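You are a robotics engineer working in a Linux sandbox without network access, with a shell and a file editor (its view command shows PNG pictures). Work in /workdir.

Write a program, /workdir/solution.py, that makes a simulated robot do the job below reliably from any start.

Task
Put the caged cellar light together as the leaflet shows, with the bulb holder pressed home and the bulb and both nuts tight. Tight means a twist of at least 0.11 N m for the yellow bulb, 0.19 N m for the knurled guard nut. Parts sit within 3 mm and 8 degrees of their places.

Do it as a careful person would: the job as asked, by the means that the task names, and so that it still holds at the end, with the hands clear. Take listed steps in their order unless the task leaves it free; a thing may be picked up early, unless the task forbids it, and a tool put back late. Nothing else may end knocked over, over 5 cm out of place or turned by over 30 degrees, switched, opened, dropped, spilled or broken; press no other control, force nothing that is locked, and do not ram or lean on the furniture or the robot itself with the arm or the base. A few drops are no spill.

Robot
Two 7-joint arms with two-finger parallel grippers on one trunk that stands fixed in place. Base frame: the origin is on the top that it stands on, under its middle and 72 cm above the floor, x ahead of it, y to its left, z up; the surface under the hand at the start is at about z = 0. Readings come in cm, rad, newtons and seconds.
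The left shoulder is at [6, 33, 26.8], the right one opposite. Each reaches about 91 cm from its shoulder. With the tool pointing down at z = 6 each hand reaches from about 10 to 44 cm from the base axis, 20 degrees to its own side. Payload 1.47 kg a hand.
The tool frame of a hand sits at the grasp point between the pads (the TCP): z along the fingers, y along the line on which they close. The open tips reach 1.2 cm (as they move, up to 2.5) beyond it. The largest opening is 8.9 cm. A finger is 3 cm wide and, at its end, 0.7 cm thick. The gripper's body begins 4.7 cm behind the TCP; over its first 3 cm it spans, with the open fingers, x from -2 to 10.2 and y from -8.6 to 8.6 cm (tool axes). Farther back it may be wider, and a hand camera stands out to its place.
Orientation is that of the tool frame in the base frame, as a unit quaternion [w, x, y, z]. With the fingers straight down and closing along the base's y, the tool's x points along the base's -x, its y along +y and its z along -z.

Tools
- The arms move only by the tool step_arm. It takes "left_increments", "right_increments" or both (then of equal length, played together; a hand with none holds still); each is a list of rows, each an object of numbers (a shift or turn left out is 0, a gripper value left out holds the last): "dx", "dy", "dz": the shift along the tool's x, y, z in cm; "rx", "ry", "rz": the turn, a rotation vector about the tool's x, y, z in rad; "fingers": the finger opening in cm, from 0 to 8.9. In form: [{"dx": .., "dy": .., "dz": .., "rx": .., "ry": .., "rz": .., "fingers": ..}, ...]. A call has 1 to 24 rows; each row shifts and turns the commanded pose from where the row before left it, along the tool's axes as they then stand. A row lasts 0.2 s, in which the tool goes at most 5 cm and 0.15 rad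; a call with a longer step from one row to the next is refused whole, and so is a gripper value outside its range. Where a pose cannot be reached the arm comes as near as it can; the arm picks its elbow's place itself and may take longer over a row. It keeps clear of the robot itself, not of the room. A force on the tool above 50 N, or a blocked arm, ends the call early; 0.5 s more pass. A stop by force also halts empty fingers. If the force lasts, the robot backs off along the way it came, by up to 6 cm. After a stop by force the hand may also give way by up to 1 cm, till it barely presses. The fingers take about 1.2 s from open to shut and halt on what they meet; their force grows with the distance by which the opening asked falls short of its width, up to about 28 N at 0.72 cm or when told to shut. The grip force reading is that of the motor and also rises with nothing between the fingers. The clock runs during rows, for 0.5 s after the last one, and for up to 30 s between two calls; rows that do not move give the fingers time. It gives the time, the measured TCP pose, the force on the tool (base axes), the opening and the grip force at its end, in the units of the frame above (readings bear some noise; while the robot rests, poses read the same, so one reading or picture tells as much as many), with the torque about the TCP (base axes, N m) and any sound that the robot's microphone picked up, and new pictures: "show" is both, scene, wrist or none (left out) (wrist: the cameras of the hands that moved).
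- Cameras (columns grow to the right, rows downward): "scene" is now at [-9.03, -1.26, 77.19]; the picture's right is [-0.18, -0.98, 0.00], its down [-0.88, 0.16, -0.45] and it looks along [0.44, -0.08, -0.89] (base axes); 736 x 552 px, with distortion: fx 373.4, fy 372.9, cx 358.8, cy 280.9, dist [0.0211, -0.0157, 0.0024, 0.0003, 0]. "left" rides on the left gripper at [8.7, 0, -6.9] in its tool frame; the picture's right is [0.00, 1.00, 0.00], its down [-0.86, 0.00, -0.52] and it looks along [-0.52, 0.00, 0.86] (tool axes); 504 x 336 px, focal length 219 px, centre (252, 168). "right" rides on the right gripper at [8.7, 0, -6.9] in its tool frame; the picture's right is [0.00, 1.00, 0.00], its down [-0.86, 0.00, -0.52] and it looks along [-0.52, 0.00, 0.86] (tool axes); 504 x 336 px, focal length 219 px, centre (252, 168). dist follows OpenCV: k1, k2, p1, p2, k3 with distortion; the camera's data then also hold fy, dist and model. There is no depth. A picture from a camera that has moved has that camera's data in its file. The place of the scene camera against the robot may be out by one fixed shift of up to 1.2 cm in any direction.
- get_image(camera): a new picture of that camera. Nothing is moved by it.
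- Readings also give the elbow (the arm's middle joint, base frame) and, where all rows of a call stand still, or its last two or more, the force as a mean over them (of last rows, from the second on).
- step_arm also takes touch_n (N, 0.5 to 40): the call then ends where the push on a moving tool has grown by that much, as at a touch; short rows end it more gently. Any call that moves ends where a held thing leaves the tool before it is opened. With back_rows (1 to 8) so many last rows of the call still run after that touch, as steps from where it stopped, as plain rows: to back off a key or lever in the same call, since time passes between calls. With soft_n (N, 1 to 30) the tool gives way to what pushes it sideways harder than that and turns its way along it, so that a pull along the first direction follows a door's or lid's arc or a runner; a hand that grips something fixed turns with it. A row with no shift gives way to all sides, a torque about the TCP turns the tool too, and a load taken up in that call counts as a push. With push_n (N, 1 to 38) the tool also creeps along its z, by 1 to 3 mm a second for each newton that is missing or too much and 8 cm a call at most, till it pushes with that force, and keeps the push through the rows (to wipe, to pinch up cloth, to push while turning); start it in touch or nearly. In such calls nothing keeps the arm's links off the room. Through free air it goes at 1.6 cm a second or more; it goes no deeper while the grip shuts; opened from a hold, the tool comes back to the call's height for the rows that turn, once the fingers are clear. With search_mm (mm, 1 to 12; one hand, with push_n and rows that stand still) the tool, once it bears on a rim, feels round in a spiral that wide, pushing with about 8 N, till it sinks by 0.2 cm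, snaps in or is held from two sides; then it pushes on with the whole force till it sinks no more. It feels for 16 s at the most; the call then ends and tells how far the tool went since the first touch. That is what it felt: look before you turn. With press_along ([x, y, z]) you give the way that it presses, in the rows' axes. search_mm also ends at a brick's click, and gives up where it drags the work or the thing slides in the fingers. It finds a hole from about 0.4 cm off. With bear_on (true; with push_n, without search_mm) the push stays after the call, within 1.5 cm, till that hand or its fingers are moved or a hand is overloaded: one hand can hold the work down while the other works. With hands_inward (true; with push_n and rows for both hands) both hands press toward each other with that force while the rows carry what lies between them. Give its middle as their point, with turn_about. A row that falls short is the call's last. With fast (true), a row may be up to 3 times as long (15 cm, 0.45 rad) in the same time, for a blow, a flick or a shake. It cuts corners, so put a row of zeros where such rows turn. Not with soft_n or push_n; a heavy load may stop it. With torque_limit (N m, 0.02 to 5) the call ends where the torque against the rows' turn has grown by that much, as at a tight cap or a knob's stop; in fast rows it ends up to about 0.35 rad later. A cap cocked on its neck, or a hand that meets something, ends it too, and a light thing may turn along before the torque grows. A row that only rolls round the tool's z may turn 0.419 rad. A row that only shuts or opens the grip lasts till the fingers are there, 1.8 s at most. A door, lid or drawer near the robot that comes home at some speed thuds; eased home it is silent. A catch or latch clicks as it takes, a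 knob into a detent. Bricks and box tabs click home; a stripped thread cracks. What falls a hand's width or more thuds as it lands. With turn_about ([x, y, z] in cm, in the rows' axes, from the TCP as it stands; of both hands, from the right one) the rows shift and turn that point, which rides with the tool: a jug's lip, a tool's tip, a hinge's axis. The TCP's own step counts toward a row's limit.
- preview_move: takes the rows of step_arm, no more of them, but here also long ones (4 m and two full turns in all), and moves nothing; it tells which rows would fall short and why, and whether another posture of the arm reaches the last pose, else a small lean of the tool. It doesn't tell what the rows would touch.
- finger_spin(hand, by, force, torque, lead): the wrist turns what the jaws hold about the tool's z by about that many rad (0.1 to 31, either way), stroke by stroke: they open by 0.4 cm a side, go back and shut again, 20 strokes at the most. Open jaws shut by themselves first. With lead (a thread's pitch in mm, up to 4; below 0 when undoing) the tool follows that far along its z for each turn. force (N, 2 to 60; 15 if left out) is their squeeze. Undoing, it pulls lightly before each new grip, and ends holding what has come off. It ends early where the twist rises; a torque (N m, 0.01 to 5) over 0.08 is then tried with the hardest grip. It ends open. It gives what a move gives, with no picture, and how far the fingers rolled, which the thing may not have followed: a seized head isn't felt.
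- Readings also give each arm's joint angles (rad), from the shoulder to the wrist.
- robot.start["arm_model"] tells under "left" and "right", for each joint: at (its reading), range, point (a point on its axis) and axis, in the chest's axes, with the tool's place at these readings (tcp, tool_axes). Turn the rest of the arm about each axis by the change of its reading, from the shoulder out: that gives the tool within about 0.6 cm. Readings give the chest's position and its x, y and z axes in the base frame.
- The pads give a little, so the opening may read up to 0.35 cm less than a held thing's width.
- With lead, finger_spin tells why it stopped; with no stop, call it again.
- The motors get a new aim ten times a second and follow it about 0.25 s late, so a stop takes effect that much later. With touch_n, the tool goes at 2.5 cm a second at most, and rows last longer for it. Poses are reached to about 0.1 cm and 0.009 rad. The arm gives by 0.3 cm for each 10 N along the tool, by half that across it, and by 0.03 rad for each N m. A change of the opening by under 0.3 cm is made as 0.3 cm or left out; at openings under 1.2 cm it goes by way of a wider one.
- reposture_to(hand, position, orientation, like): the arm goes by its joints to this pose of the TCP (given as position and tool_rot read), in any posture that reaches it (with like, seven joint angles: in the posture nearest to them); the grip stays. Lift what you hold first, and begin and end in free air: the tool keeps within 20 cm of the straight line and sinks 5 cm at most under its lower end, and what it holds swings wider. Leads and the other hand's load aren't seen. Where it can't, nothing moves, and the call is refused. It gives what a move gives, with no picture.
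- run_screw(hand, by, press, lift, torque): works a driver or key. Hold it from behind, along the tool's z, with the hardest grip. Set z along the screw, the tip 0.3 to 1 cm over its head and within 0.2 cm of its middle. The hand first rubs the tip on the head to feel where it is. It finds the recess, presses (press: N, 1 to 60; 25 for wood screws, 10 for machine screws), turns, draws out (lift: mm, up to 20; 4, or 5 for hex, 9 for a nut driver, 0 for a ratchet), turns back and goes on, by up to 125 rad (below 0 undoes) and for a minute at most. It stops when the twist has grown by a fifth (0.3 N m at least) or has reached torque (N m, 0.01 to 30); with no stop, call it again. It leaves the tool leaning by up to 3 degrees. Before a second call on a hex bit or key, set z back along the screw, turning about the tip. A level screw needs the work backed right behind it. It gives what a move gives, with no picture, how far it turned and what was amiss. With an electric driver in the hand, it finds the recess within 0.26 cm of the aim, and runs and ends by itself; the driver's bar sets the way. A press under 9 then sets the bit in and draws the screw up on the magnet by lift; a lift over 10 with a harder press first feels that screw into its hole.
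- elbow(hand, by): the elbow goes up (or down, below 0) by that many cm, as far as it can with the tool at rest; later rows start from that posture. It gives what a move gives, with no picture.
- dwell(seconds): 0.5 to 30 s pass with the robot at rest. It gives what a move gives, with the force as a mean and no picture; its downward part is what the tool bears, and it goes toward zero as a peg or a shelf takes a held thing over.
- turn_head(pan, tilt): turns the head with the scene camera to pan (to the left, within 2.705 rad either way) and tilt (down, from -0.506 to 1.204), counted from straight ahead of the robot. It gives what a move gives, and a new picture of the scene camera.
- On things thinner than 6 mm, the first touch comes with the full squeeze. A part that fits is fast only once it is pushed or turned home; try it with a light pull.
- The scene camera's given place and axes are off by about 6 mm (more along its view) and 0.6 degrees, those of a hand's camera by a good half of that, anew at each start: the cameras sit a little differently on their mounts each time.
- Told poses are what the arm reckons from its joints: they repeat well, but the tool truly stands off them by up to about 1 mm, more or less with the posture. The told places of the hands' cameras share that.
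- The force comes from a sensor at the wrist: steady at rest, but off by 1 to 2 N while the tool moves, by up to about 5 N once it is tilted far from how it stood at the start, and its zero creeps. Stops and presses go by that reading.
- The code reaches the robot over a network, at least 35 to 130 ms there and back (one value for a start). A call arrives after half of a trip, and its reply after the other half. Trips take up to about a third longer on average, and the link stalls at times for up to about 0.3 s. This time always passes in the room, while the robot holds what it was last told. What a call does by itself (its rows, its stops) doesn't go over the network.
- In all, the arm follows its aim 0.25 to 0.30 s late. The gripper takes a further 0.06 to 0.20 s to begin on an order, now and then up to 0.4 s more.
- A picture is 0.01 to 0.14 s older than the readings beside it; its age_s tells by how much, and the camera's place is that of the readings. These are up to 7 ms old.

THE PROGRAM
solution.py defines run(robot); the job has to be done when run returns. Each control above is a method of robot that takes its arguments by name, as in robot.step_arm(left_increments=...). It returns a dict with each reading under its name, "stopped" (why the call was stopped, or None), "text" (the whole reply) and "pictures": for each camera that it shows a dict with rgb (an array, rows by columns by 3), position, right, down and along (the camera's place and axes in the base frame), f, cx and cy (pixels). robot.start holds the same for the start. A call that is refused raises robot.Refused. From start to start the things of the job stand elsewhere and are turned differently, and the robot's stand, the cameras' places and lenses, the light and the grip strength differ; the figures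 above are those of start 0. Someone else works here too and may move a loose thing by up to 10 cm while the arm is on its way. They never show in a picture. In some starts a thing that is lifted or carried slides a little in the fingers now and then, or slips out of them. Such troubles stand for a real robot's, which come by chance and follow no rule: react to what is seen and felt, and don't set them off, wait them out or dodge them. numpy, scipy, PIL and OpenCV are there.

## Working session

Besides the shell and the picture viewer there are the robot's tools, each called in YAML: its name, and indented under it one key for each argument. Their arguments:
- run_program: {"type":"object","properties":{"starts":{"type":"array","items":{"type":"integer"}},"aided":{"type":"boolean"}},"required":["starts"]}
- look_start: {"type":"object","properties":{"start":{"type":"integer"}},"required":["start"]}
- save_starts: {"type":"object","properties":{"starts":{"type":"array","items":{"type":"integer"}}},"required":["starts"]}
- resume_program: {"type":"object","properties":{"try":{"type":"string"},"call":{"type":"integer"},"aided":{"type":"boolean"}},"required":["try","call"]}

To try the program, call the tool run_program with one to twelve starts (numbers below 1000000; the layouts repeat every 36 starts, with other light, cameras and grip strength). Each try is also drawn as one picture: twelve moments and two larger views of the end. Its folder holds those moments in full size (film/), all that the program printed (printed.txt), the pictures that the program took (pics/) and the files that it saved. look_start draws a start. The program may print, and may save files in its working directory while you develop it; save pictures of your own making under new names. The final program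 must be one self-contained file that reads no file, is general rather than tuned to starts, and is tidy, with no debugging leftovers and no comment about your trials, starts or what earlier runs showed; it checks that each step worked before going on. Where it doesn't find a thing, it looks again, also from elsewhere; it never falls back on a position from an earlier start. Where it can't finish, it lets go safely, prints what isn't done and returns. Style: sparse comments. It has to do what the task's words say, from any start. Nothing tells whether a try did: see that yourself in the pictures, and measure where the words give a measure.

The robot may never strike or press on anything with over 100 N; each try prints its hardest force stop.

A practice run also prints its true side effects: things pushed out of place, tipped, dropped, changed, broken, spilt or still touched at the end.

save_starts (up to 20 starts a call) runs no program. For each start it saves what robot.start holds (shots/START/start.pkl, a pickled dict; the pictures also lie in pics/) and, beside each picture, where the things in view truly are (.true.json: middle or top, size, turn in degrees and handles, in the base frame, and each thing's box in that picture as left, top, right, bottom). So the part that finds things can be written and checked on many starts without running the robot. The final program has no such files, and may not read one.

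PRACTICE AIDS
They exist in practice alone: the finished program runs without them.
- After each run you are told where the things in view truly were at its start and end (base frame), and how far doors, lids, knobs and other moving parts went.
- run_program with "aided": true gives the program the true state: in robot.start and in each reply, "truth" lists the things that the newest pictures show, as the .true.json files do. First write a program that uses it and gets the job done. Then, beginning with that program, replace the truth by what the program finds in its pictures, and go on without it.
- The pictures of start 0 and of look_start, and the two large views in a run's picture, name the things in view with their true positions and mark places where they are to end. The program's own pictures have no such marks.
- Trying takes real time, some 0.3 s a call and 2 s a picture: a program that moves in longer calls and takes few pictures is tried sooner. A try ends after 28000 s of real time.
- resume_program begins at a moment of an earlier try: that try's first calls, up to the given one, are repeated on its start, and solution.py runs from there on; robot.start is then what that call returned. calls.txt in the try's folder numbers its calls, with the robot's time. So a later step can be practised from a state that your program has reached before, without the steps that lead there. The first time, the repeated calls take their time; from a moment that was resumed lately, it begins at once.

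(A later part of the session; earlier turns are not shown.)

```bash
cd /workdir; wc -l src/*
```

```text
   326 src/a_geometry.py
   160 src/b_models.py
    93 src/c_kinematics.py
   249 src/d_vision.py
   437 src/e_arm.py
   136 src/f_search.py
   338 src/g_grasps.py
   177 src/h_rig.py
   386 src/i_job.py
  2302 total
```

```bash
cd /workdir; grep -nE "STOP" runs/060_start150/log.txt | cut -c1-260 | head -60; tail -5 runs/060_start150/printed.txt
```

```text
69:  #62 t146 step_a r 5 {'touch_n': 6} [ 26.13 -11.13   9.83] F [-0.5 -0.1  0.4] Tz -0.010 w 3.52 STOP stopped in row 5 (right hand): touch
71:  #64 t149 step_a r 6 {'push_n': 38, 'press_along': [-0.0, 0.0, 1.0]} [ 26.27 -10.99   8.75] F [-1.8 -1.   2. ] Tz 0.010 w 3.52 STOP stopped in row 3 (right hand): the force on the tool passed its limit at 50 N (the readings are from after the stop) heard: 
153:  #152 t284 step_a r 6 {'touch_n': 6} [ 26.55 -10.41  16.22] F [-0.4 -0.5  0.8] Tz 0.000 w 4.08 STOP stopped in row 6 (right hand): touch
154:  #153 t288 step_a r 6 {'push_n': 7, 'press_along': [0.26, 0.0, 0.97], 'search_mm': 3} [ 26.59 -10.47  15.06] F [-0.1 -0.3  0.3] Tz 0.010 w 4.08 STOP stopped in row 6 (right hand): it sank and bears again, or is held from two sides stopped in row 6 (right 
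155:  #154 t290 step_a r 3 {'touch_n': 6} [ 26.6  -10.46  15.05] F [-0.3 -0.6  0.4] Tz -0.010 w 4.08 STOP stopped in row 3 (right hand): touch
183:  #182 t362 step_a r 16 {'torque_limit': 0.06} [ 26.35 -11.01  13.48] F [-0.3 -0.5  0.4] Tz -0.080 w 4.05 STOP stopped in row 7 (right hand): the torque grew by the amount asked
334:  #334 t624 step_a r 5 {'touch_n': 6} [ 26.25 -10.96  12.37] F [ 0.2 -0.1 -1.5] Tz 0.000 w 6.0 STOP stopped in row 5 (right hand): touch
418:  #426 t780 step_a r 6 {'touch_n': 6} [26.37 -3.49  9.23] F [-0.2  0.1  0.6] Tz 0.000 w 2.31 STOP stopped in row 6 (right hand): touch
538:  #546 t1044 step_a r 12 {'torque_limit': 0.1} [26.51 -3.35  8.54] F [-0.2  0.7  0.3] Tz -0.100 w 2.31 STOP stopped in row 9 (right hand): the torque grew by the amount asked
555:  #562 t1062 step_a r 12 {'torque_limit': 0.1} [26.17 -3.65  8.64] F [1.8 0.4 0.2] Tz -0.130 w 2.4 STOP stopped in row 2 (right hand): the torque grew by the amount asked
623:  #632 t1168 step_a r 5 {'touch_n': 6} [ 26.62 -18.63   9.2 ] F [0.4 0.1 0.2] Tz 0.030 w 2.31 STOP stopped in row 5 (right hand): touch
742:  #751 t1426 step_a l 10 {'torque_limit': 0.1} [ 25.97 -18.71   8.94] F [ 0.1 -0.3  0.2] Tz -0.020 w 2.4 STOP stopped in row 7 (left hand): the torque grew by the amount asked
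757:  #765 t1442 step_a l 10 {'torque_limit': 0.1} [ 26.39 -18.65   8.88] F [ 0.8 -0.9 -0.2] Tz -0.060 w 2.31 STOP stopped in row 3 (left hand): the torque grew by the amount asked
784:  #791 t1467 step_a l 10 {'torque_limit': 0.1} [ 26.34 -18.55   8.89] F [ 0.2 -1.  -0.5] Tz 0.030 w 2.4 STOP stopped in row 3 (left hand): the torque grew by the amount asked
813:  #819 t1494 step_a l 10 {'torque_limit': 0.1} [ 26.52 -18.49   8.93] F [ 1.7  0.3 -0.4] Tz -0.030 w 2.31 STOP stopped in row 2 (left hand): the torque grew by the amount asked
851:  #855 t1545 step_a r 12 {'torque_limit': 0.1} [26.42 -3.57  8.62] F [ 0.4 -0.5  1.4] Tz -0.080 w 2.36 STOP stopped in row 2 (right hand): the torque grew by the amount asked
886:  #889 t1580 step_a r 12 {'torque_limit': 0.1} [26.47 -3.57  8.66] F [1.1 0.  0.8] Tz -0.010 w 2.36 STOP stopped in row 2 (right hand): the torque grew by the amount asked
calls 930 cpu 198 troubles 1
```

```bash
cd /workdir; cat src/i_job.py
```

```text
from h_rig import *  # build: drop

ATTEMPTS = 12


class Job(Rig):
    def height(self, part):
        """How far the part is above its seat."""
        return part.T[2, 3] - (self.base.T @ part.seat)[2, 3]

    def reach(self, arm, path, width=None):
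        """Brings the hand to the start of a path, in a posture from which it can follow it."""
        arm.other.park()
        if width:
            arm.open_aloft(width)
        arm.travel(arm.postures_for(path, arm.obstacles()))

    def pick(self, arm, plan, part, views):
        """Lowers the open hand round the part, after a last look at it, and lifts it."""
        hold = plan.here.hold
        self.reach(arm, plan.pick, hold.opening)
        view, planned = arm.picture(), plan.here.T
        if not self.stays(part, [view], 0.3):
            raise Trouble(f'the {part.name} is no longer where it was')
        settle(part, self.board, [*views, view], self.known)
        R = rotvec(turn_between(planned, part.T) * Z * bool(part.key)) @ planned[:3, :3]
        grip = inverse(plan.pick[1]) @ planned
        tool = pose(part.middle - R @ part.shape.middle, R) @ inverse(grip)
        if arm.move(shifted(tool, 1.2 * Z), 0.6, touch_n=6) or arm.move(tool, 0.3, touch_n=5):
            arm.unload()
        # Glass that lies on its side cannot be made out from so near.
        check = self.failures < 2 and not (part.shape.clear and part.axis[2] < 0.5)
        if norm(arm.pose[:3, 3] - tool[:3, 3]) > 0.3 or check and not self.stays(part, [arm.picture()], 0.5):
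            arm.move(plan.pick[0], 0.6)
            raise Trouble(f'the hand did not come round the {part.name}')
        if not -0.5 < arm.fingers(0) - hold.width < 0.25:
            arm.fingers(hold.opening)
            arm.move(plan.pick[0], 0.6, touch_n=8)
            raise Trouble(f'the fingers did not close on the {part.name}')
        arm.hold(part, grip)
        if arm.lift(2, 0.5, touch_n=12) or arm.lift(HOVER - 2):
            raise Trouble(f'the {part.name} did not come up')

    def sight(self, arm, watcher=None):
        """Measures how the part sits in the hand, and where the base is."""
        part, views = arm.held, [a.picture() for a in (arm, watcher) if a]
        pinch = inverse(part.T) @ pose(apply(part.T, part.hold.stations[0] * Z), arm.pose[:3, :3])
        shift = 0.06 if part.shape is NUT else 0.15
        guesses = [(part.T, (shift, 0.05, shift, 0.005, 0.008, 0.005), 1.15),
                   *((T, (0.3, 0.08, 0.3, 0.02, 0.08, 0.02), 1) for T in slide_guesses(part, part.T @ pinch, views))]
        found = []
        for part.T, slack, favour in guesses:
            fit([Unknown([part], slack, part.T @ pinch)], views, self.known)
            found.append((favour * likeness(part, views, self.known), part.T))
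        score, part.T = max(found, key=lambda pair: pair[0])
        if score < 0.7 * SURE:
            raise Trouble(f'the {part.name} is not seen in the hand')
        arm.grip = inverse(arm.pose) @ part.T
        if watcher:
            self.track_base(views)

    def aim(self, arm, height, axis):
        """The tool pose that holds the part along the axis at this height above its seat."""
        part, seat = arm.held, self.base.T @ arm.held.seat
        R = swing(part.axis, axis) @ part.T[:3, :3]
        if part.key:
            R = turn(Z, wrapped(heading(seat[:, 0]) - heading(R[:, 0]), 180)) @ R
        return pose(seat[:3, 3] + height * Z, R) @ inverse(arm.grip)

    def line_up(self, arm, watcher, height, axis):
        """Brings the part to this height over its seat, and corrects its place until the pictures agree."""
        goal = self.aim(arm, height, axis)
        for _ in range(4):
            if norm(turn_between(arm.pose, goal)) > 0.2 and not arm.can_follow([goal, self.aim(arm, 0, axis)]):
                raise Trouble(f'the {arm.held.name} has turned too far in the hand')
            if arm.move(goal, 0.6, touch_n=6):
                return
            self.sight(arm, watcher)
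            last, goal = goal @ arm.grip, self.aim(arm, height, axis)
            wanted = goal @ arm.grip
            aside, askew = norm(wanted[:2, 3] - last[:2, 3]), norm(turn_between(wanted, last))
            if aside < 0.08 and askew < 0.08 / arm.held.size + 0.006:
                break
        arm.move(goal, 0.6, touch_n=6)

    def pass_on(self, giver, plan, path, width):
        """Holds the gasket out, where the other hand comes in along the path and takes it over."""
        part, taker, ring = giver.held, giver.other, plan.ring
        taker.open_aloft(width + 1.5)
        if not taker.go([plan.postures[taker]]):
            giver.step_aside()
            taker.travel([plan.postures[taker]])
            giver.travel([plan.postures[giver]])
        giver.move(self.aim(giver, ring[2, 3] - part.seat[2, 3], ring[:3, 2]), 0.6, touch_n=8)
        self.sight(giver, taker)
        shift = pose(part.T[:3, 3], swing(ring[:3, 2], part.axis) @ ring[:3, :3]) @ inverse(ring)
        stopped = taker.move(shift @ path[0]) or taker.move(shift @ path[1], 0.3, touch_n=5)
        if stopped or abs(taker.fingers(0) - width) > 0.35:
            taker.fingers(width + 1.5)
            taker.move(path[0], 0.6)
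            raise Trouble(f'the {taker.side} hand did not get hold of the {part.name}')
        self.release(giver, -4 * giver.pose[:3, 2], giver.span + 1.4)
        taker.hold(part, inverse(path[1]) @ ring)

    def post_watcher(self, arm, plan):
        """Brings the free hand to where its camera sees the part go to its seat."""
        part, watcher = arm.held, arm.other
        seat = (self.base.T @ part.seat)[:3, 3]
        points = np.concatenate([around(seat + (z - part.seat[2, 3]) * Z + 0.5 * Z, part.core.high[0] + 0.3)[1:]
                                 for z in part.gates])
        lowest = arm.linkage.solve(min(plan.place, key=lambda tool: tool[2, 3]), arm.joints)[0][0]
        in_use = [self.canopy, *arm.body(lowest), *arm.body((lowest + arm.joints) / 2)]
        bearings = heading((arm.pose @ CAMERA)[:3, 3] - seat) + ACROSS
        for wish in bearings, None:
            with contextlib.suppress(Trouble):
                watcher.travel(watcher.viewpoints(points, 23, 32, wish, in_use))
                return watcher

    def sink(self, arm, height, touch):
        """Lowers the part to this height above its seat, or until it touches."""
        part = arm.held
        rest = self.height(part) - height
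        if rest < 0.8 or not arm.lift(0.6 - rest, 0.3, touch_n=touch):
            arm.lift(height - self.height(part), 0.12, touch_n=touch)
        return self.height(part)

    def press_in(self, arm, part):
        for force in 30, 38:
            if not part.snapped:
                arm.press(force)
                part.snapped = 'snap' in self.state['text']

    def insert(self, arm, gap):
        """Takes the part from its last gate to its seat; tells whether it got there."""
        part = arm.held
        if gap:
            there = self.sink(arm, gap, 3) < gap + part.leeway
            # The far side has to fall past the socket's rim before the finger that draws back drags the ring along.
            arm.move(backed(arm.aimed, -0.2))
            return there
        if self.sink(arm, -0.15, 6) > (0.1 if part.shape is NUT else part.leeway):
            arm.press(7, search_mm=3)
            arm.unload()
            self.sink(arm, -0.15, 6)
        there = self.height(part) <= part.leeway
        if there and part.shape is HOLDER:
            self.press_in(arm, part)
            there = self.height(part) < 0.3
        arm.unload()
        return there

    def release(self, arm, away, opening):
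        arm.held.left_at, arm.held = arm.held.middle, None
        arm.fingers(min(arm.span + 0.75, opening))
        if opening > arm.span + 1:
            arm.fingers(opening)
        clear = shifted(arm.aimed, away)
        arm.move(shifted(arm.aimed, 1.5 * unit(away)), 0.4, touch_n=8)
        arm.move(clear, 1.0)

    def set_down(self, arm, path):
        self.reach(arm, path)
        arm.move(path[1], 0.3, touch_n=5)
        arm.unload()
        self.release(arm, HOVER * Z, arm.span + 1.6)

    def lower(self, arm, watcher, plan):
        part = arm.held
        self.sight(arm, watcher)
        for gate in part.gates:
            self.line_up(arm, watcher, gate - part.seat[2, 3], plan.axis)
        for _ in range(3):
            if self.insert(arm, plan.gap):
                return
            arm.lift(max(part.gates[-1] - part.seat[2, 3] - self.height(part), 0.6), 0.4)
            self.sight(arm, watcher)
            self.line_up(arm, watcher, self.height(part), plan.axis)
        raise Trouble(f'the {part.name} does not go to its seat')

    def seat(self, plan, part):
        arm, watcher = plan.arm, self.post_watcher(plan.arm, plan)
        try:
            self.lower(arm, watcher, plan)
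        except Trouble:
            arm.lift(plan.place[0][2, 3] - arm.pose[2, 3], 0.6)
            raise
        else:
            self.release(arm, plan.away, 1.3 if plan.gap else part.hold.opening)
            if plan.gap:
                arm.lift(10)
            self.inspect(part, [a.picture() for a in (arm, watcher) if a])
        finally:
            arm.other.park()
        if not part.seated:
            raise Trouble(f'the {part.name} is not on its seat')

    def accept(self, part):
        """Notes the part as seated if it lies so. One with a thread may stand loosely in it or be screwed in."""
        threaded = bool(part.torque)
        seat = shifted(self.base.T @ part.seat, np.clip(self.height(part), -THREAD * threaded, 0) * Z)
        off = part.middle - apply(seat, part.shape.middle)
        if (norm(off[:2]) < 0.6 and -0.6 < off[2] < 0.3 + 0.15 * threaded and angle(part.axis, Z) < 9 + 6 * threaded
                and not (part.key and abs(wrapped(heading(part.T[:, 0]) - heading(seat[:, 0]), 180)) > 8)):
            part.T, part.seated = seat, True
        return part.seated

    def inspect(self, part, views=None, sunk=0.0):
        """Finds out whether the part is on its seat; `sunk` is how far it is thought to be screwed in."""
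        part.seated, part.T = False, shifted(self.base.T @ part.seat, -sunk * Z)
        views = views or self.look_twice(part.middle, part.size, 17 + 1.5 * part.size, 35)
        self.track_base(views)
        seat, found = shifted(self.base.T @ part.seat, -sunk * Z), []
        for part.T in [seat, *(seat @ perch for perch in part.caught)]:
            fit([Unknown([part], (0.5, 0.5, 0.5, 0.1, 0.1, 0.05))], views, self.known)
            found.append((likeness(part, views, self.known), part.T))
        score, T = max(found, key=lambda pair: pair[0])
        part.T = T if score > 0.8 * SURE else None
        return part.T is not None and self.accept(part)

    def press_home(self, part):
        """Grips a holder that has not been heard to snap in from straight above, and presses it once more."""
        arm, path = plan_press(self, part)
        self.reach(arm, path, part.hold.opening)
        if not arm.move(path[-1], 0.3, touch_n=6) and abs(arm.fingers(0) - part.hold.width) < 0.4:
            self.press_in(arm, part)
            arm.unload()
        arm.fingers(part.hold.opening)
        arm.move(path[0], 0.6)
        if not (self.inspect(part) and (part.snapped or self.failures > 2)):
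            raise Trouble(f'the {part.name} does not snap in')

    def stroke(self, arm, part, tool, span):
        """Turns the part by one stroke, in small steps once it resists, and lets go; gives the twist that it bore."""
        centre, idle, count = part.T[:3, 3], arm.twist(part.T[:3, 3]), span // 8 + 1
        if abs(arm.fingers(0) - part.hold.width) > 0.4:
            raise Trouble(f'the fingers did not close on the {part.name}')
        path = [shifted(swivelled(tool, centre, -span * s), -0.11 * s * Z) for s in np.arange(1, count + 1) / count]
        angles, twists = [0, 0], [0, 0]
        if arm.follow(path, torque_limit=0.5 * part.torque):
            while angles[-1] < span and twists[-1] < 1.7 * part.torque:
                stopped = arm.follow([swivelled(arm.aimed, centre, -16 * part.torque)])
                angles.append(np.degrees(norm(turn_between(tool, arm.aimed))))
                twists.append(arm.twist(centre) - idle)
                if stopped or len(angles) > span:
                    break
        arm.fingers(part.hold.width + 0.8)
        twists = twists - (arm.twist(centre) - idle) * np.array(angles) / max(angles[-1], 1)
        return (twists[1:] + twists[:-1]).max() / 2

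    def screw(self, arm, part, tool, span):
        """Turns the part until it bears well over its torque, or just over it in two strokes, as when the pads slip."""
        before = 0.0
        for _ in range(2800 // span):
            twist = self.stroke(arm, part, tool, span)
            if twist > 1.4 * part.torque or min(twist, before) > 1.1 * part.torque:
                return True
            gone, before = np.degrees(norm(turn_between(tool, arm.aimed))), twist
            arm.follow([swivelled(tool, part.T[:3, 3], -a) for a in np.linspace(gone, 0, int(gone / 8) + 2)[1:]])

    def tighten(self, part):
        arm, path, span = plan_strokes(self, part)
        self.reach(arm, path, part.hold.opening)
        tight = False
        with contextlib.suppress(Trouble):
            tight = not arm.move(path[1], 0.4, touch_n=6) and self.screw(arm, part, path[1], span)
        arm.fingers(part.hold.opening)
        arm.lift(HOVER, 0.6)
        part.left_at = part.middle
        if not (self.inspect(part, sunk=THREAD) and tight and self.height(part) < -0.3 * THREAD):
            raise Trouble(f'the {part.name} does not get tight')

    def put_back(self, arm, path):
        """Puts down what the hand may hold: where the path ends, or else right below."""
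        if arm.held:
            with contextlib.suppress(Trouble):
                self.set_down(arm, path)
        if arm.held:
            arm.lift(-arm.pose[2, 3], 0.5, touch_n=5)
            arm.unload()
            self.release(arm, HOVER * Z, arm.span + 1.6)

    def mount(self, part, views, aside=False):
        plan, final = plan_carry(self, part, aside)
        try:
            self.pick(plan.arm, plan, part, views)
            if final:
                self.reach(plan.arm, plan.place)
                self.seat(plan, part)
            else:
                self.set_down(plan.arm, plan.place)
        finally:
            self.put_back(plan.arm, plan.pick)

    def mount_gasket(self, part, views):
        plan = Handover(self, part)
        try:
            self.pick(plan.giver, plan, part, views)
            plan.giver.travel([plan.postures[plan.giver]])
            self.sight(plan.giver)
            self.pass_on(plan.giver, plan, plan.place, GasketHold.THICKNESS)
            self.seat(plan, part)
        finally:
            if plan.arm.held:
                with contextlib.suppress(Trouble):
                    self.pass_on(plan.arm, plan, plan.offer, part.hold.width)
            self.put_back(plan.arm, plan.place[:2])
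            self.put_back(plan.giver, plan.pick)

    def tamp(self, part):
        """Presses down a gasket that hangs aslant. Where that fails, it is left to the rim of the globe."""
        for force in 10, 16:
            with contextlib.suppress(Trouble):
                arm, path = plan_tamp(self, part)
                self.reach(arm, path, ASTRIDE)
                arm.move(path[-1], 0.3, touch_n=force)
                arm.move(path[0], 0.6)
                if self.inspect(part):
                    return
            self.failures += 1
        part.T, part.seated = self.base.T @ part.seat, True

    def nudge(self, part):
        arm, path = plan_nudge(self, part)
        self.reach(arm, path, 0.1)
        if not arm.move(path[2], 0.4, touch_n=6):
            arm.move(path[-1], 0.3, touch_n=10)
        gone = (arm.pose - path[2])[:3, 3] * (1, 1, 0)
        part.T, part.left_at = None, part.middle + gone
        arm.move(shifted(arm.aimed, -0.1 * gone))
        arm.lift(path[0][2, 3] - arm.pose[2, 3], 0.6)

    def make_room(self, part):
        """Pushes a part out of a tight place; where that cannot be done, its nearest neighbour is carried off."""
        skin = apply(part.T, part.core.skin)
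        neighbours = [p for p in self.loose if p is not part and p.T is not None and p.rests]
        try:
            self.nudge(part)
        except Trouble:
            nearest = min(neighbours, key=lambda p: p.distance(skin, 20).min(), default=None)
            if nearest:
                self.mount(nearest, self.locate(nearest), aside=True)

    def found_seated(self, part):
        """Whether a part that has left the hand over its seat turns out to be on it."""
        if part.left_at is not None and norm(part.left_at[:2] - (self.base.T @ part.seat)[:2, 3]) < 3:
            if not self.inspect(part) and part.shape is GASKET and part.T is not None:
                self.tamp(part)
        return part.seated

    def complete(self, part):
        """Mounts the part and, if it is to be tight, tightens it; a step that fails is begun again."""
        part.done, self.failures, reason = False, 0, f'the {part.name} cannot be turned the right way up'
        for arm in self.arms:
            arm.caution, arm.shunned = 0.0, []
        for _ in range(ATTEMPTS):
            try:
                if not (part.seated or self.found_seated(part)):
                    views = self.locate(part)
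                    if not self.accept(part):
                        (self.mount_gasket if part.shape is GASKET else self.mount)(part, views)
                if part.seated:
                    if part.torque:
                        self.tighten(part)
                    elif part.shape is HOLDER and not part.snapped:
                        self.press_home(part)
                    part.done = True
                    return
            except Trouble as trouble:
                self.failures, reason = self.failures + 1, str(trouble)
                if isinstance(trouble, Cramped):
                    with contextlib.suppress(Trouble):
                        self.make_room(part)
        raise Trouble(reason)


def run(robot):
    job = Job(robot)
    try:
        job.explore()
        # The second nut may take load off the first, which is therefore tightened once more.
        for part in [*job.parts, job.parts[-2]]:
            job.complete(part)
    except Trouble as trouble:
        print(f'Stopped because {trouble}. Not done:', ', '.join(part.name for part in job.parts if not part.done))
    for arm in job.arms:
        arm.park()
```

```bash
cd /workdir; cat src/h_rig.py; wc -c src/*; wc solution.py
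```

```text
from g_grasps import *  # build: drop

ACROSS = np.array([90, -90])
# Target against the board, distance, elevation and bearing of the views that take in the whole work.
SURVEY = {'left': [((4, 18, 1.4), 33, 65, 150), ((-12, 12, 1.4), 33, 65, 30), ((0, 0, 6.8), 25, 50, 150),
                   ((0, 0, 6.8), 25, 60, 60)],
          'right': [((5, -20, 3.4), 33, 65, 210), ((-10, -20, 1.4), 33, 65, -20), ((0, 0, 6.8), 25, 50, 215),
                    ((0, 0, 6.8), 25, 60, -50)]}


def around(point, radius=3.0):
    return point + radius * np.array([0 * X, X, -X, Y, -Y])


class Rig:
    """The robot, and what it has seen of the things before it."""

    def __init__(self, robot):
        self.robot, self.state = robot, robot.start
        self.table, self.mast, self.canopy = (Thing(shape, np.eye(4)) for shape in (TABLE, MAST, UNEXPLORED))
        self.board, self.base, self.leaflet, self.room = map(Thing, (BOARD, BASE, LEAFLET, SURROUNDINGS))
        self.parts = light_parts()
        self.things = [self.table, self.mast, self.board, self.base, self.leaflet, self.room, *self.parts]
        self.arms = [Arm(self, 'left'), Arm(self, 'right')]
        self.failures, self.chance = 0, np.random.default_rng(0)

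    def whims(self, count):
        """Chance additions to costs, so that a step that keeps failing is tried in other ways."""
        return 0.8 * max(self.failures - 1, 0) * self.chance.random(count)

    @property
    def known(self):
        return [t for t in self.things if t.T is not None] + [arm.linkage.column for arm in self.arms]

    @property
    def loose(self):
        return [part for part in self.parts if not part.seated and all(arm.held is not part for arm in self.arms)]

    def low_canopy(self):
        """The least room that loose parts may take up if they are moved; a load that falls from low stays near."""
        if self.leaflet.T is None or any(part.T is None for part in self.loose):
            return self.canopy
        tall = [rod(13, 0, 14.5, local(self.board.T, part.middle)[:2]) for part in self.loose if part.size > 5]
        return Thing(Shape(hull=[LOW_ROOM, *tall]), self.board.T)

    def track_base(self, views):
        """Follows the base, which has some play between its pegs, and what is on it."""
        things, found = [self.base, *(part for part in self.parts if part.seated)], []
        starts = [thing.T for thing in things]
        for reaches in (3, 2, 2), (8, 6, 4, 2):
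            for thing, T in zip(things, starts):
                thing.T = T
            fit([Unknown(things, (0.3, 0.3, 0.005, 0.001, 0.001, 0.04), self.base.T)], views, self.known, reaches)
            found.append((agreement(self.base, views, self.known), [thing.T for thing in things]))
        for thing, T in zip(things, max(found, key=lambda pair: pair[0])[1]):
            thing.T = T

    def look(self, points, distance, elevation, bearing=None, arms=None, low=False):
        """A list with one picture of the points, or an empty one where no hand gets a view."""
        for arm in arms or sorted(self.arms, key=lambda arm: norm(arm.linkage.shoulder - points[0])):
            arm.other.park()
            with contextlib.suppress(Trouble):
                arm.travel(arm.viewpoints(points, distance, elevation, bearing, [] if low else [self.canopy]))
                return [arm.picture()]
        return []

    def look_twice(self, target, radius, distance, elevation):
        views = self.look(around(target, radius), distance, elevation)
        bearing = heading(views[0].eye - target) if views else 180
        return views + self.look(around(target, radius), distance, elevation, bearing + ACROSS)

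    def find_board(self):
        views = [arm.view(self.robot.start) for arm in self.arms]
        for y in (-14, 12, -40, None):
            found = []
            for T in standing_guesses(BOARD, (-6, 0, 6), lattice((30, -10), (16, 44), 1.0), 1.2, views, self.known, 3):
                board, base = Thing(BOARD, T), Thing(BASE, T)
                fit([Unknown([board, base], (2, 2, 0.01, 0.001, 0.001, 0.1), T)], views, self.known,
                    (14, 12, 10, 8, 6, 5, 4, 3, 2, 2), True)
                found.append((min(likeness(board, views, [base]), agreement(base, views, [board])), board.T))
                for arm in self.arms:
                    arm.mount.offset = np.zeros(6)
            score, T = max(found, key=lambda pair: pair[0])
            if score > 0.33:
                self.board.T = self.base.T = self.room.T = T
                self.canopy = Thing(Shape(hull=[LOOSE_ROOM, LEAFLET_ROOM]), T)
                return
            if y is not None:
                views = [view for arm, aside in zip(self.arms, (10, -10))
                         for view in self.look(around(np.array([28, y + aside, 2.0])), 40, 70, 180, [arm])]
        raise Trouble('the board with the base is not to be seen')

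    def survey(self, turned=0):
        views = []
        for arm in self.arms:
            for target, distance, elevation, bearing in SURVEY[arm.side]:
                views += self.look(around(apply(self.board.T, target)), distance, elevation, bearing + turned, [arm])
        return views

    def explore(self):
        """Finds the board, learns how the cameras sit, and then finds the leaflet and the parts."""
        self.find_board()
        views = self.survey()
        fit([Unknown([t], (1, 1, 0.01, 0.001, 0.001, 0.03), t.T) for t in (self.board, self.base)], views, self.known,
            (14, 12, 10, 8, 6, 5, 4, 3, 2, 2), True)
        table = apply(self.board.T, level(np.r_[lattice((14, 0), (3, 32), 1), lattice((-15, 0), (4, 32), 1)], 0.05))
        table = table.reshape(-1, 3)
        for arm in self.arms:
            hues = [view.sample(view.hues, view.project(table)[None])[0][view.shows(table, self.known)]
                    for view in views if view.mount is arm.mount]
            arm.mount.grey = tuple(np.median(np.concatenate(hues), 0).tolist())
        self.find_leaflet(views)
        self.find_parts(views)

    def find_leaflet(self, views):
        xy, found = lattice(self.board.T[:2, 3] + (28, 0), (9, 15), 0.8), []
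        for T in standing_guesses(LEAFLET, range(-15, 16, 3), xy, 0.8, views, self.known, 4):
            found.append(Thing(LEAFLET, T))
            fit([Unknown(found[-1:], (2, 2, 0.05, 0.005, 0.005, 0.1), T)], views, self.known, (7, 5, 4, 3, 2, 2))
        best = max(found, key=lambda thing: agreement(thing, views, self.known))
        if agreement(best, views, self.known) > 0.35:
            self.leaflet.T, self.canopy = best.T, Thing(Shape(hull=[LOOSE_ROOM]), self.board.T)
        else:
            self.things.append(Thing(Shape(hull=[LEAFLET_ROOM]), self.board.T))

    def find_parts(self, views, reach=(26, 37)):
        for part in sorted(self.loose, key=lambda part: part.shape is NUT):
            if part.T is None:
                T, score = search(part, self.board.T[:3, 3], reach, self.board, views, self.known)
                part.T = T if score > 0.8 * SURE else None

    def notice_changes(self, views):
        """Looks for the loose parts that the pictures should show where they were, but don't."""
        for part in self.loose:
            if part.T is not None:
                skin, others = apply(part.T, part.core.skin), [t for t in self.known if t is not part]
                seen = [view for view in views
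                        if norm(view.eye - part.middle) < 22 + 3 * part.size and view.shows(skin, others).mean() > 0.6]
                if seen and not self.stays(part, seen, 0.8):
                    T, score = search(part, part.middle, 12, self.board, views, self.known)
                    part.T = T if score > SURE else None

    def stays(self, part, views, within):
        """Whether the pictures show the part so near to where it is thought to be."""
        thing, others = Thing(part.shape, part.T), [t for t in self.known if t is not part]
        fit([Unknown([thing], (0.4, 0.4, 0.2, 0.05, 0.05, 0.05))], views, others, (5, 3, 2))
        aside = max(norm(np.cross(thing.middle - part.middle, unit(part.middle - view.eye))) for view in views)
        return aside < within and likeness(thing, views, others) > 0.55 * SURE

    def locate(self, part):
        """Finds out just how the part lies, and gives the pictures that show it."""
        views = []
        if part.T is None and part.left_at is not None:
            views = self.look_twice(level(part.left_at[:2], 2.0), 6, 28, 62)
            T, score = search(part, part.left_at, 13, self.board, views, self.known)
            part.T = T if score > SURE else None
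        for attempt in range(5):
            if part.T is None or attempt < 2 and any(p.T is None for p in self.loose):
                self.find_parts(self.survey(50 * attempt) + views, (26 + 2 * attempt, 37 + 2 * attempt))
            if part.T is None:
                continue
            target = part.middle
            points = around(target + 0.3 * Z, 0.6 * part.size)
            views = self.look(points, 25, 62)
            self.notice_changes(views)
            if part.T is None or norm(part.middle - target) > 3 or attempt < 1 and any(p.T is None for p in self.loose):
                continue
            bearing = heading(views[0].eye - target) if views else 180
            for aside in (70, -70):
                views += self.look(points, 15 + 1.5 * part.size, 42, bearing + aside, low=True)
            part.T, score = search(part, part.middle, 2, self.board, views, self.known)
            if score > SURE:
                settle(part, self.board, views, self.known)
                part.left_at = None
                return views
            part.T = None
        raise Trouble(f'the {part.name} is not to be found')
 12431 src/a_geometry.py
  8099 src/b_models.py
  5458 src/c_kinematics.py
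 13503 src/d_vision.py
 22066 src/e_arm.py
  7198 src/f_search.py
 19383 src/g_grasps.py
  9781 src/h_rig.py
 18681 src/i_job.py
116600 total
  2457  14842 125149 solution.py
```

```bash
cd /workdir; sed -n 60,80p runs/060_start150/log.txt | cut -c1-420; grep -n "def press" -A14 src/e_arm.py
```

```text
  #51 t131 repost r   [ 26.07 -11.09  20.26] F [ 0.  -0.2 -0.5] Tz 0.010 w 3.52 
  #52 t132 repost r   [ 26.11 -11.06  12.74] F [-0.3 -0.2 -0.6] Tz 0.010 w 3.52 
  #53 t136 repost l   [52.46 47.34 35.5 ] F [-0.3  0.3 -0.2] Tz 0.020 w 8.87 
  #54 t139 repost l   [40.49 -0.61 28.47] F [-1.5  0.2 -0.3] Tz 0.020 w 8.87 
  #55 t140 repost l   [ 37.92 -11.03  21.29] F [-1.9  0.6 -0.1] Tz 0.060 w 8.87 
SIGHT bulb holder rel [-0.02  0.09  3.76] tilt 0.3 yaw -0.1 grip [-0.09  0.04  3.47] 0.2 like [0.31 0.38] base [ 26.14 -11.08   0.02] 0.2 [0.42 0.49] o002
  #58 t142 step_a r 4 {'touch_n': 6} [ 26.1  -11.22  10.67] F [-0.3 -0.2 -0.5] Tz 0.020 w 3.52 
SIGHT bulb holder rel [-0.02 -0.03  1.67] tilt 0.5 yaw -0.0 grip [-0.1   0.04  3.48] 0.3 like [0.33 0.39] base [ 26.14 -11.08   0.02] 0.1 [0.36 0.43] o003
  #61 t144 step_a r 1 {'touch_n': 6} [ 26.09 -11.19  10.67] F [-0.1 -0.2 -0.4] Tz 0.010 w 3.52 
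  #62 t146 step_a r 5 {'touch_n': 6} [ 26.13 -11.13   9.83] F [-0.5 -0.1  0.4] Tz -0.010 w 3.52 STOP stopped in row 5 (right hand): touch
  #63 t148 step_a r 6 {'push_n': 30, 'press_along': [-0.01, 0.0, 1.0]} [ 26.29 -10.91   9.07] F [-7.8 -5.4 29.2] Tz -0.120 w 3.52 
  #64 t149 step_a r 6 {'push_n': 38, 'press_along': [-0.0, 0.0, 1.0]} [ 26.27 -10.99   8.75] F [-1.8 -1.   2. ] Tz 0.010 w 3.52 STOP stopped in row 3 (right hand): the force on the tool passed its limit at 50 N (the readings are from after the stop) heard: snap
  #65 t150 step_a r 1  [ 26.26 -11.     8.75] F [ 0.   0.1 -2.7] Tz 0.000 w 3.52 
  #66 t151 step_a r 1  [ 26.26 -10.98   8.85] F [-0.2 -0.1  0.2] Tz 0.020 w 4.23 
  #67 t152 step_a r 1  [ 26.26 -10.98   8.85] F [-0.2 -0.1  0.2] Tz 0.020 w 5.17 
  #68 t154 step_a r 4 {'touch_n': 8} [ 26.27 -10.93  10.34] F [-0.2 -0.4  0. ] Tz 0.010 w 5.17 
  #69 t155 step_a r 3  [ 26.27 -10.99  12.48] F [-0.2 -0.4  0.1] Tz 0.010 w 5.17 
SEAT bulb holder [-0.    0.03  0.05] tilt 1.2 yaw 0.9 like 0.45 2 True base [ 26.25 -11.07   0.02] 0.9 o004
  #72 t158 repost l   [39.22 -0.14 38.39] F [-1.9  0.2 -0.6] Tz 0.090 w 8.87 
  #73 t160 repost l   [53.15 34.55 37.13] F [-0.7  0.   0.1] Tz 0.050 w 8.87 
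  #74 t162 repost l   [38.25 69.07 37.62] F [ 0.4  0.4 -0.5] Tz 0.000 w 8.87 
385:    def press(self, force, **options):
386-        self.follow([self.aimed] * 6, push_n=force, press_along=(-self.aimed[2, :3]).tolist(), **options)
387-
388-    def unload(self):
389-        """Takes back the give of the arm after it has pushed."""
390-        for _ in range(2):
391-            if norm(self.push) > 3:
392-                self.move(pose(self.pose[:3, 3], self.aimed[:3, :3]), 0.3)
393-
394-    def open_aloft(self, width):
395-        if abs(self.width - width) > 0.3:
396-            q = self.aloft(self.joints, self.obstacles(), self.rig.canopy)
397-            if q is not None and np.abs(q - self.joints).max() > 0.01:
398-                self.swing_to(q)
399-            self.fingers(width)
```

```bash
cd /workdir; grep -nE "TIGHT bulb" -B40 -A25 runs/060_start149/log.txt | cut -c1-220 | tail -80
```

```text
147-  #144 t258 step_a l 5 {'touch_n': 6} [ 32.26 -10.11  13.52] F [0.1 2.9 4.8] Tz -0.010 w 4.16 
148-  #145 t259 step_a l 1  [ 32.26 -10.1   13.52] F [0.6 1.3 0.3] Tz -0.010 w 4.16 
149-  #146 t260 step_a l 1  [ 32.26 -10.1   13.51] F [ 0.9  1.  -0.3] Tz 0.000 w 4.96 
150-  #147 t261 step_a l 1  [ 32.26 -10.11  13.6 ] F [ 0.8  1.1 -0.4] Tz 0.010 w 5.76 
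151-  #148 t263 step_a l 4 {'touch_n': 8} [ 32.3  -10.03  15.07] F [ 0.8  1.2 -0.5] Tz 0.020 w 5.76 
152-  #149 t264 step_a l 3  [ 32.29 -10.05  17.7 ] F [ 0.9  1.2 -0.5] Tz 0.010 w 5.76 
153-SEAT bulb [-0.06 -0.02  0.09] tilt 1.4 yaw -0.9 like 0.53 2 True base [ 31.23 -11.25   0.02] -0.9 o012
154-  #152 t269 repost r   [ 38.31 -68.99  37.59] F [0.6 0.4 0.2] Tz 0.000 w 6.32 
155-STROKES bulb left 120 tilt 0 [ 31.22 -11.25  13.63] cpu 82
156-  #153 t273 repost l   [ 32.28 -10.01  27.7 ] F [ 0.9  1.2 -0.3] Tz 0.000 w 5.76 
157-  #154 t275 repost l   [28.87 -8.22 22.32] F [0.5 0.5 0.1] Tz 0.010 w 5.76 
158-  #155 t277 repost l   [ 31.12 -11.24  19.67] F [-0.3  0.3 -0.4] Tz -0.010 w 5.76 
159-  #156 t280 step_a l 15 {'touch_n': 6} [ 31.17 -11.24  13.59] F [-0.5  0.3 -0.1] Tz -0.020 w 5.76 
160-  #157 t282 step_a l 1  [ 31.13 -11.21  13.63] F [-0.7  0.5 -0.1] Tz -0.020 w 4.13 
161-  #158 t287 step_a l 16 {'torque_limit': 0.06} [ 31.16 -11.24  13.52] F [-2.2  1.   0.2] Tz -0.010 w 4.13 
162-  #159 t288 step_a l 1  [ 31.15 -11.24  13.52] F [-0.3  0.3 -0.2] Tz -0.020 w 5.04 
163-  #160 t292 step_a l 15  [ 31.19 -11.24  13.61] F [-0.5  0.2 -0.2] Tz -0.020 w 5.04 
164-  #161 t294 step_a l 1  [ 31.18 -11.25  13.63] F [-0.6  0.3 -0.1] Tz -0.020 w 4.13 
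165-  #162 t300 step_a l 16 {'torque_limit': 0.06} [ 31.22 -11.28  13.49] F [-0.6  1.2  2.3] Tz 0.000 w 4.13 
166-  #163 t301 step_a l 1  [ 31.19 -11.28  13.41] F [-0.4  0.1 -0.4] Tz -0.020 w 5.04 
167-  #164 t305 step_a l 15  [ 31.17 -11.27  13.54] F [-0.5  0.  -0.5] Tz -0.020 w 5.04 
168-  #165 t307 step_a l 1  [ 31.18 -11.27  13.55] F [-0.6  0.3 -0.2] Tz -0.010 w 4.03 
169-  #166 t312 step_a l 16 {'torque_limit': 0.06} [ 31.17 -11.23  13.43] F [-0.3  1.1  2. ] Tz -0.010 w 4.03 
170-  #167 t313 step_a l 1  [ 31.14 -11.23  13.38] F [-0.5  0.  -0.3] Tz -0.020 w 4.99 
171-  #168 t317 step_a l 15  [ 31.17 -11.27  13.47] F [-0.6 -0.1 -0.5] Tz -0.020 w 4.99 
172-  #169 t319 step_a l 1  [ 31.18 -11.26  13.48] F [-0.4  0.  -0.4] Tz -0.020 w 4.13 
173-  #170 t325 step_a l 16 {'torque_limit': 0.06} [ 31.23 -11.23  13.38] F [ 0.8 -0.1 -0.4] Tz 0.000 w 4.13 
174-  #171 t326 step_a l 1  [ 31.18 -11.24  13.35] F [-0.4  0.  -0.4] Tz -0.010 w 5.04 
175-  #172 t330 step_a l 15  [ 31.19 -11.25  13.41] F [-0.5  0.  -0.4] Tz -0.020 w 5.04 
176-  #173 t331 step_a l 1  [ 31.19 -11.26  13.43] F [-0.5  0.1  0.1] Tz -0.010 w 4.13 
177-  #174 t333 step_a l 16 {'torque_limit': 0.06} [ 31.16 -11.29  13.39] F [-0.2 -0.3 -0.4] Tz -0.040 w 4.13 STOP stopped in row 7 (left hand): the torque grew by the amount asked
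178-  #175 t335 step_a l 1  [ 31.15 -11.24  13.4 ] F [-0.1  0.2 -0.4] Tz 0.030 w 4.13 
179-  #176 t337 step_a l 1  [ 31.22 -11.24  13.42] F [-0.8  0.2 -0.6] Tz 0.000 w 4.13 
180-  #177 t337 step_a l 1  [ 31.22 -11.24  13.43] F [-0.6 -0.4 -1.1] Tz 0.110 w 4.13 
181-  #178 t338 step_a l 1  [ 31.22 -11.23  13.43] F [-0.4 -0.6 -1.1] Tz 0.130 w 4.13 
182-  #179 t339 step_a l 1  [ 31.21 -11.22  13.43] F [-0.5 -0.4 -1.2] Tz 0.130 w 4.13 
183-  #180 t340 step_a l 1  [ 31.21 -11.22  13.43] F [-0.4 -0.4 -1.3] Tz 0.150 w 4.13 
184-  #181 t341 step_a l 1  [ 31.2  -11.21  13.43] F [-0.3 -0.4 -1.4] Tz 0.160 w 4.13 
185-  #182 t342 step_a l 1  [ 31.2  -11.21  13.43] F [-0.4 -0.4 -1.2] Tz 0.170 w 4.13 
186-  #183 t344 step_a l 1  [ 31.26 -11.17  13.42] F [-0.5 -0.1 -0.2] Tz -0.010 w 5.04 
187:TIGHT bulb 0.175 after 5 strokes of 120
188-  #184 t345 step_a l 1  [ 31.14 -11.2   13.42] F [-0.5  0.1 -0.3] Tz -0.010 w 5.84 
189-  #185 t348 step_a l 11  [ 31.18 -11.22  19.48] F [-0.4  0.1 -0.3] Tz -0.020 w 5.84 
190-  #186 t350 repost l   [56.17 26.26 40.54] F [-0.6  0.  -0.2] Tz -0.010 w 5.84 
191-  #187 t353 repost l   [38.38 68.97 37.54] F [-0.6  0.2 -0.3] Tz -0.010 w 5.84 
192-  #188 t356 repost r   [ 37.36 -16.36  22.6 ] F [0.4 0.6 0.1] Tz 0.050 w 6.32 
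193-  #190 t358 repost r   [37.4  -6.02 22.62] F [-0.1  1.   0.1] Tz 0.050 w 6.32 
194-SEAT bulb [ 0.06 -0.04 -0.48] tilt 3.8 yaw -2.3 like 0.53 2 True base [ 31.52 -11.45   0.02] -2.3 o013
195-SNAP bulb call 191
196-  #192 t362 repost r   [ 51.34 -35.9   30.96] F [0.1 0.5 0.2] Tz 0.020 w 6.32 
197-  #193 t364 repost r   [ 38.38 -68.99  37.55] F [-0.2  0.9  0.4] Tz 0.000 w 6.32 
198-  #194 t367 repost l   [45.82 37.79 41.22] F [ 0.4 -0.2  0.3] Tz 0.000 w 5.84 
199-  #195 t370 repost l   [30.34 15.25 21.97] F [-0.4  0.  -0.1] Tz -0.010 w 5.84 
200-  #197 t372 repost l   [29.45 16.41 20.87] F [-0.1  0.1 -0.3] Tz 0.000 w 5.84 
201-  #198 t373 repost l   [29.45 16.38 13.36] F [-0.1  0.2 -0.6] Tz 0.010 w 5.84 
202-  #200 t374 repost l   [29.48 16.41 20.84] F [-0.1  0.2 -0.4] Tz -0.010 w 5.84 
203-  #201 t376 repost l   [28.33 10.07 20.95] F [ 0.5 -0.6  0.5] Tz -0.010 w 5.84 
204-  #202 t377 repost l   [28.36 10.11 13.39] F [ 0.8 -0.7  0.7] Tz 0.020 w 5.84 
205-search gasket 2 [26.3  13.57  1.91] tilt 0.5 yaw -0.0 0.65
206-LOCATED gasket [26.34 13.58  2.  ] tilt 0.0 yaw -0.0 like 0.63 o014 cpu 86
207-HANDOVER taker left cost 3.5 tilt 8 gap 1.64 bearing -168 cpu 87
208-  #204 t380 repost l   [28.38 10.17 20.9 ] F [ 0.7 -0.4  0.5] Tz 0.000 w 5.84 
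209-  #205 t383 repost l   [47.11 32.64 39.48] F [ 0.6 -0.2  0.3] Tz -0.020 w 5.84 
210-  #206 t385 repost l   [38.31 68.99 37.59] F [-0.5  0.  -0.3] Tz -0.020 w 5.84 
211-  #207 t386 step_a r 1  [ 38.31 -68.96  37.54] F [-0.3  0.7  0. ] Tz 0.000 w 2.85 
212-  #208 t389 repost r   [ 55.46 -25.25  27.31] F [0.1 0.6 0.2] Tz 0.000 w 2.85 
```

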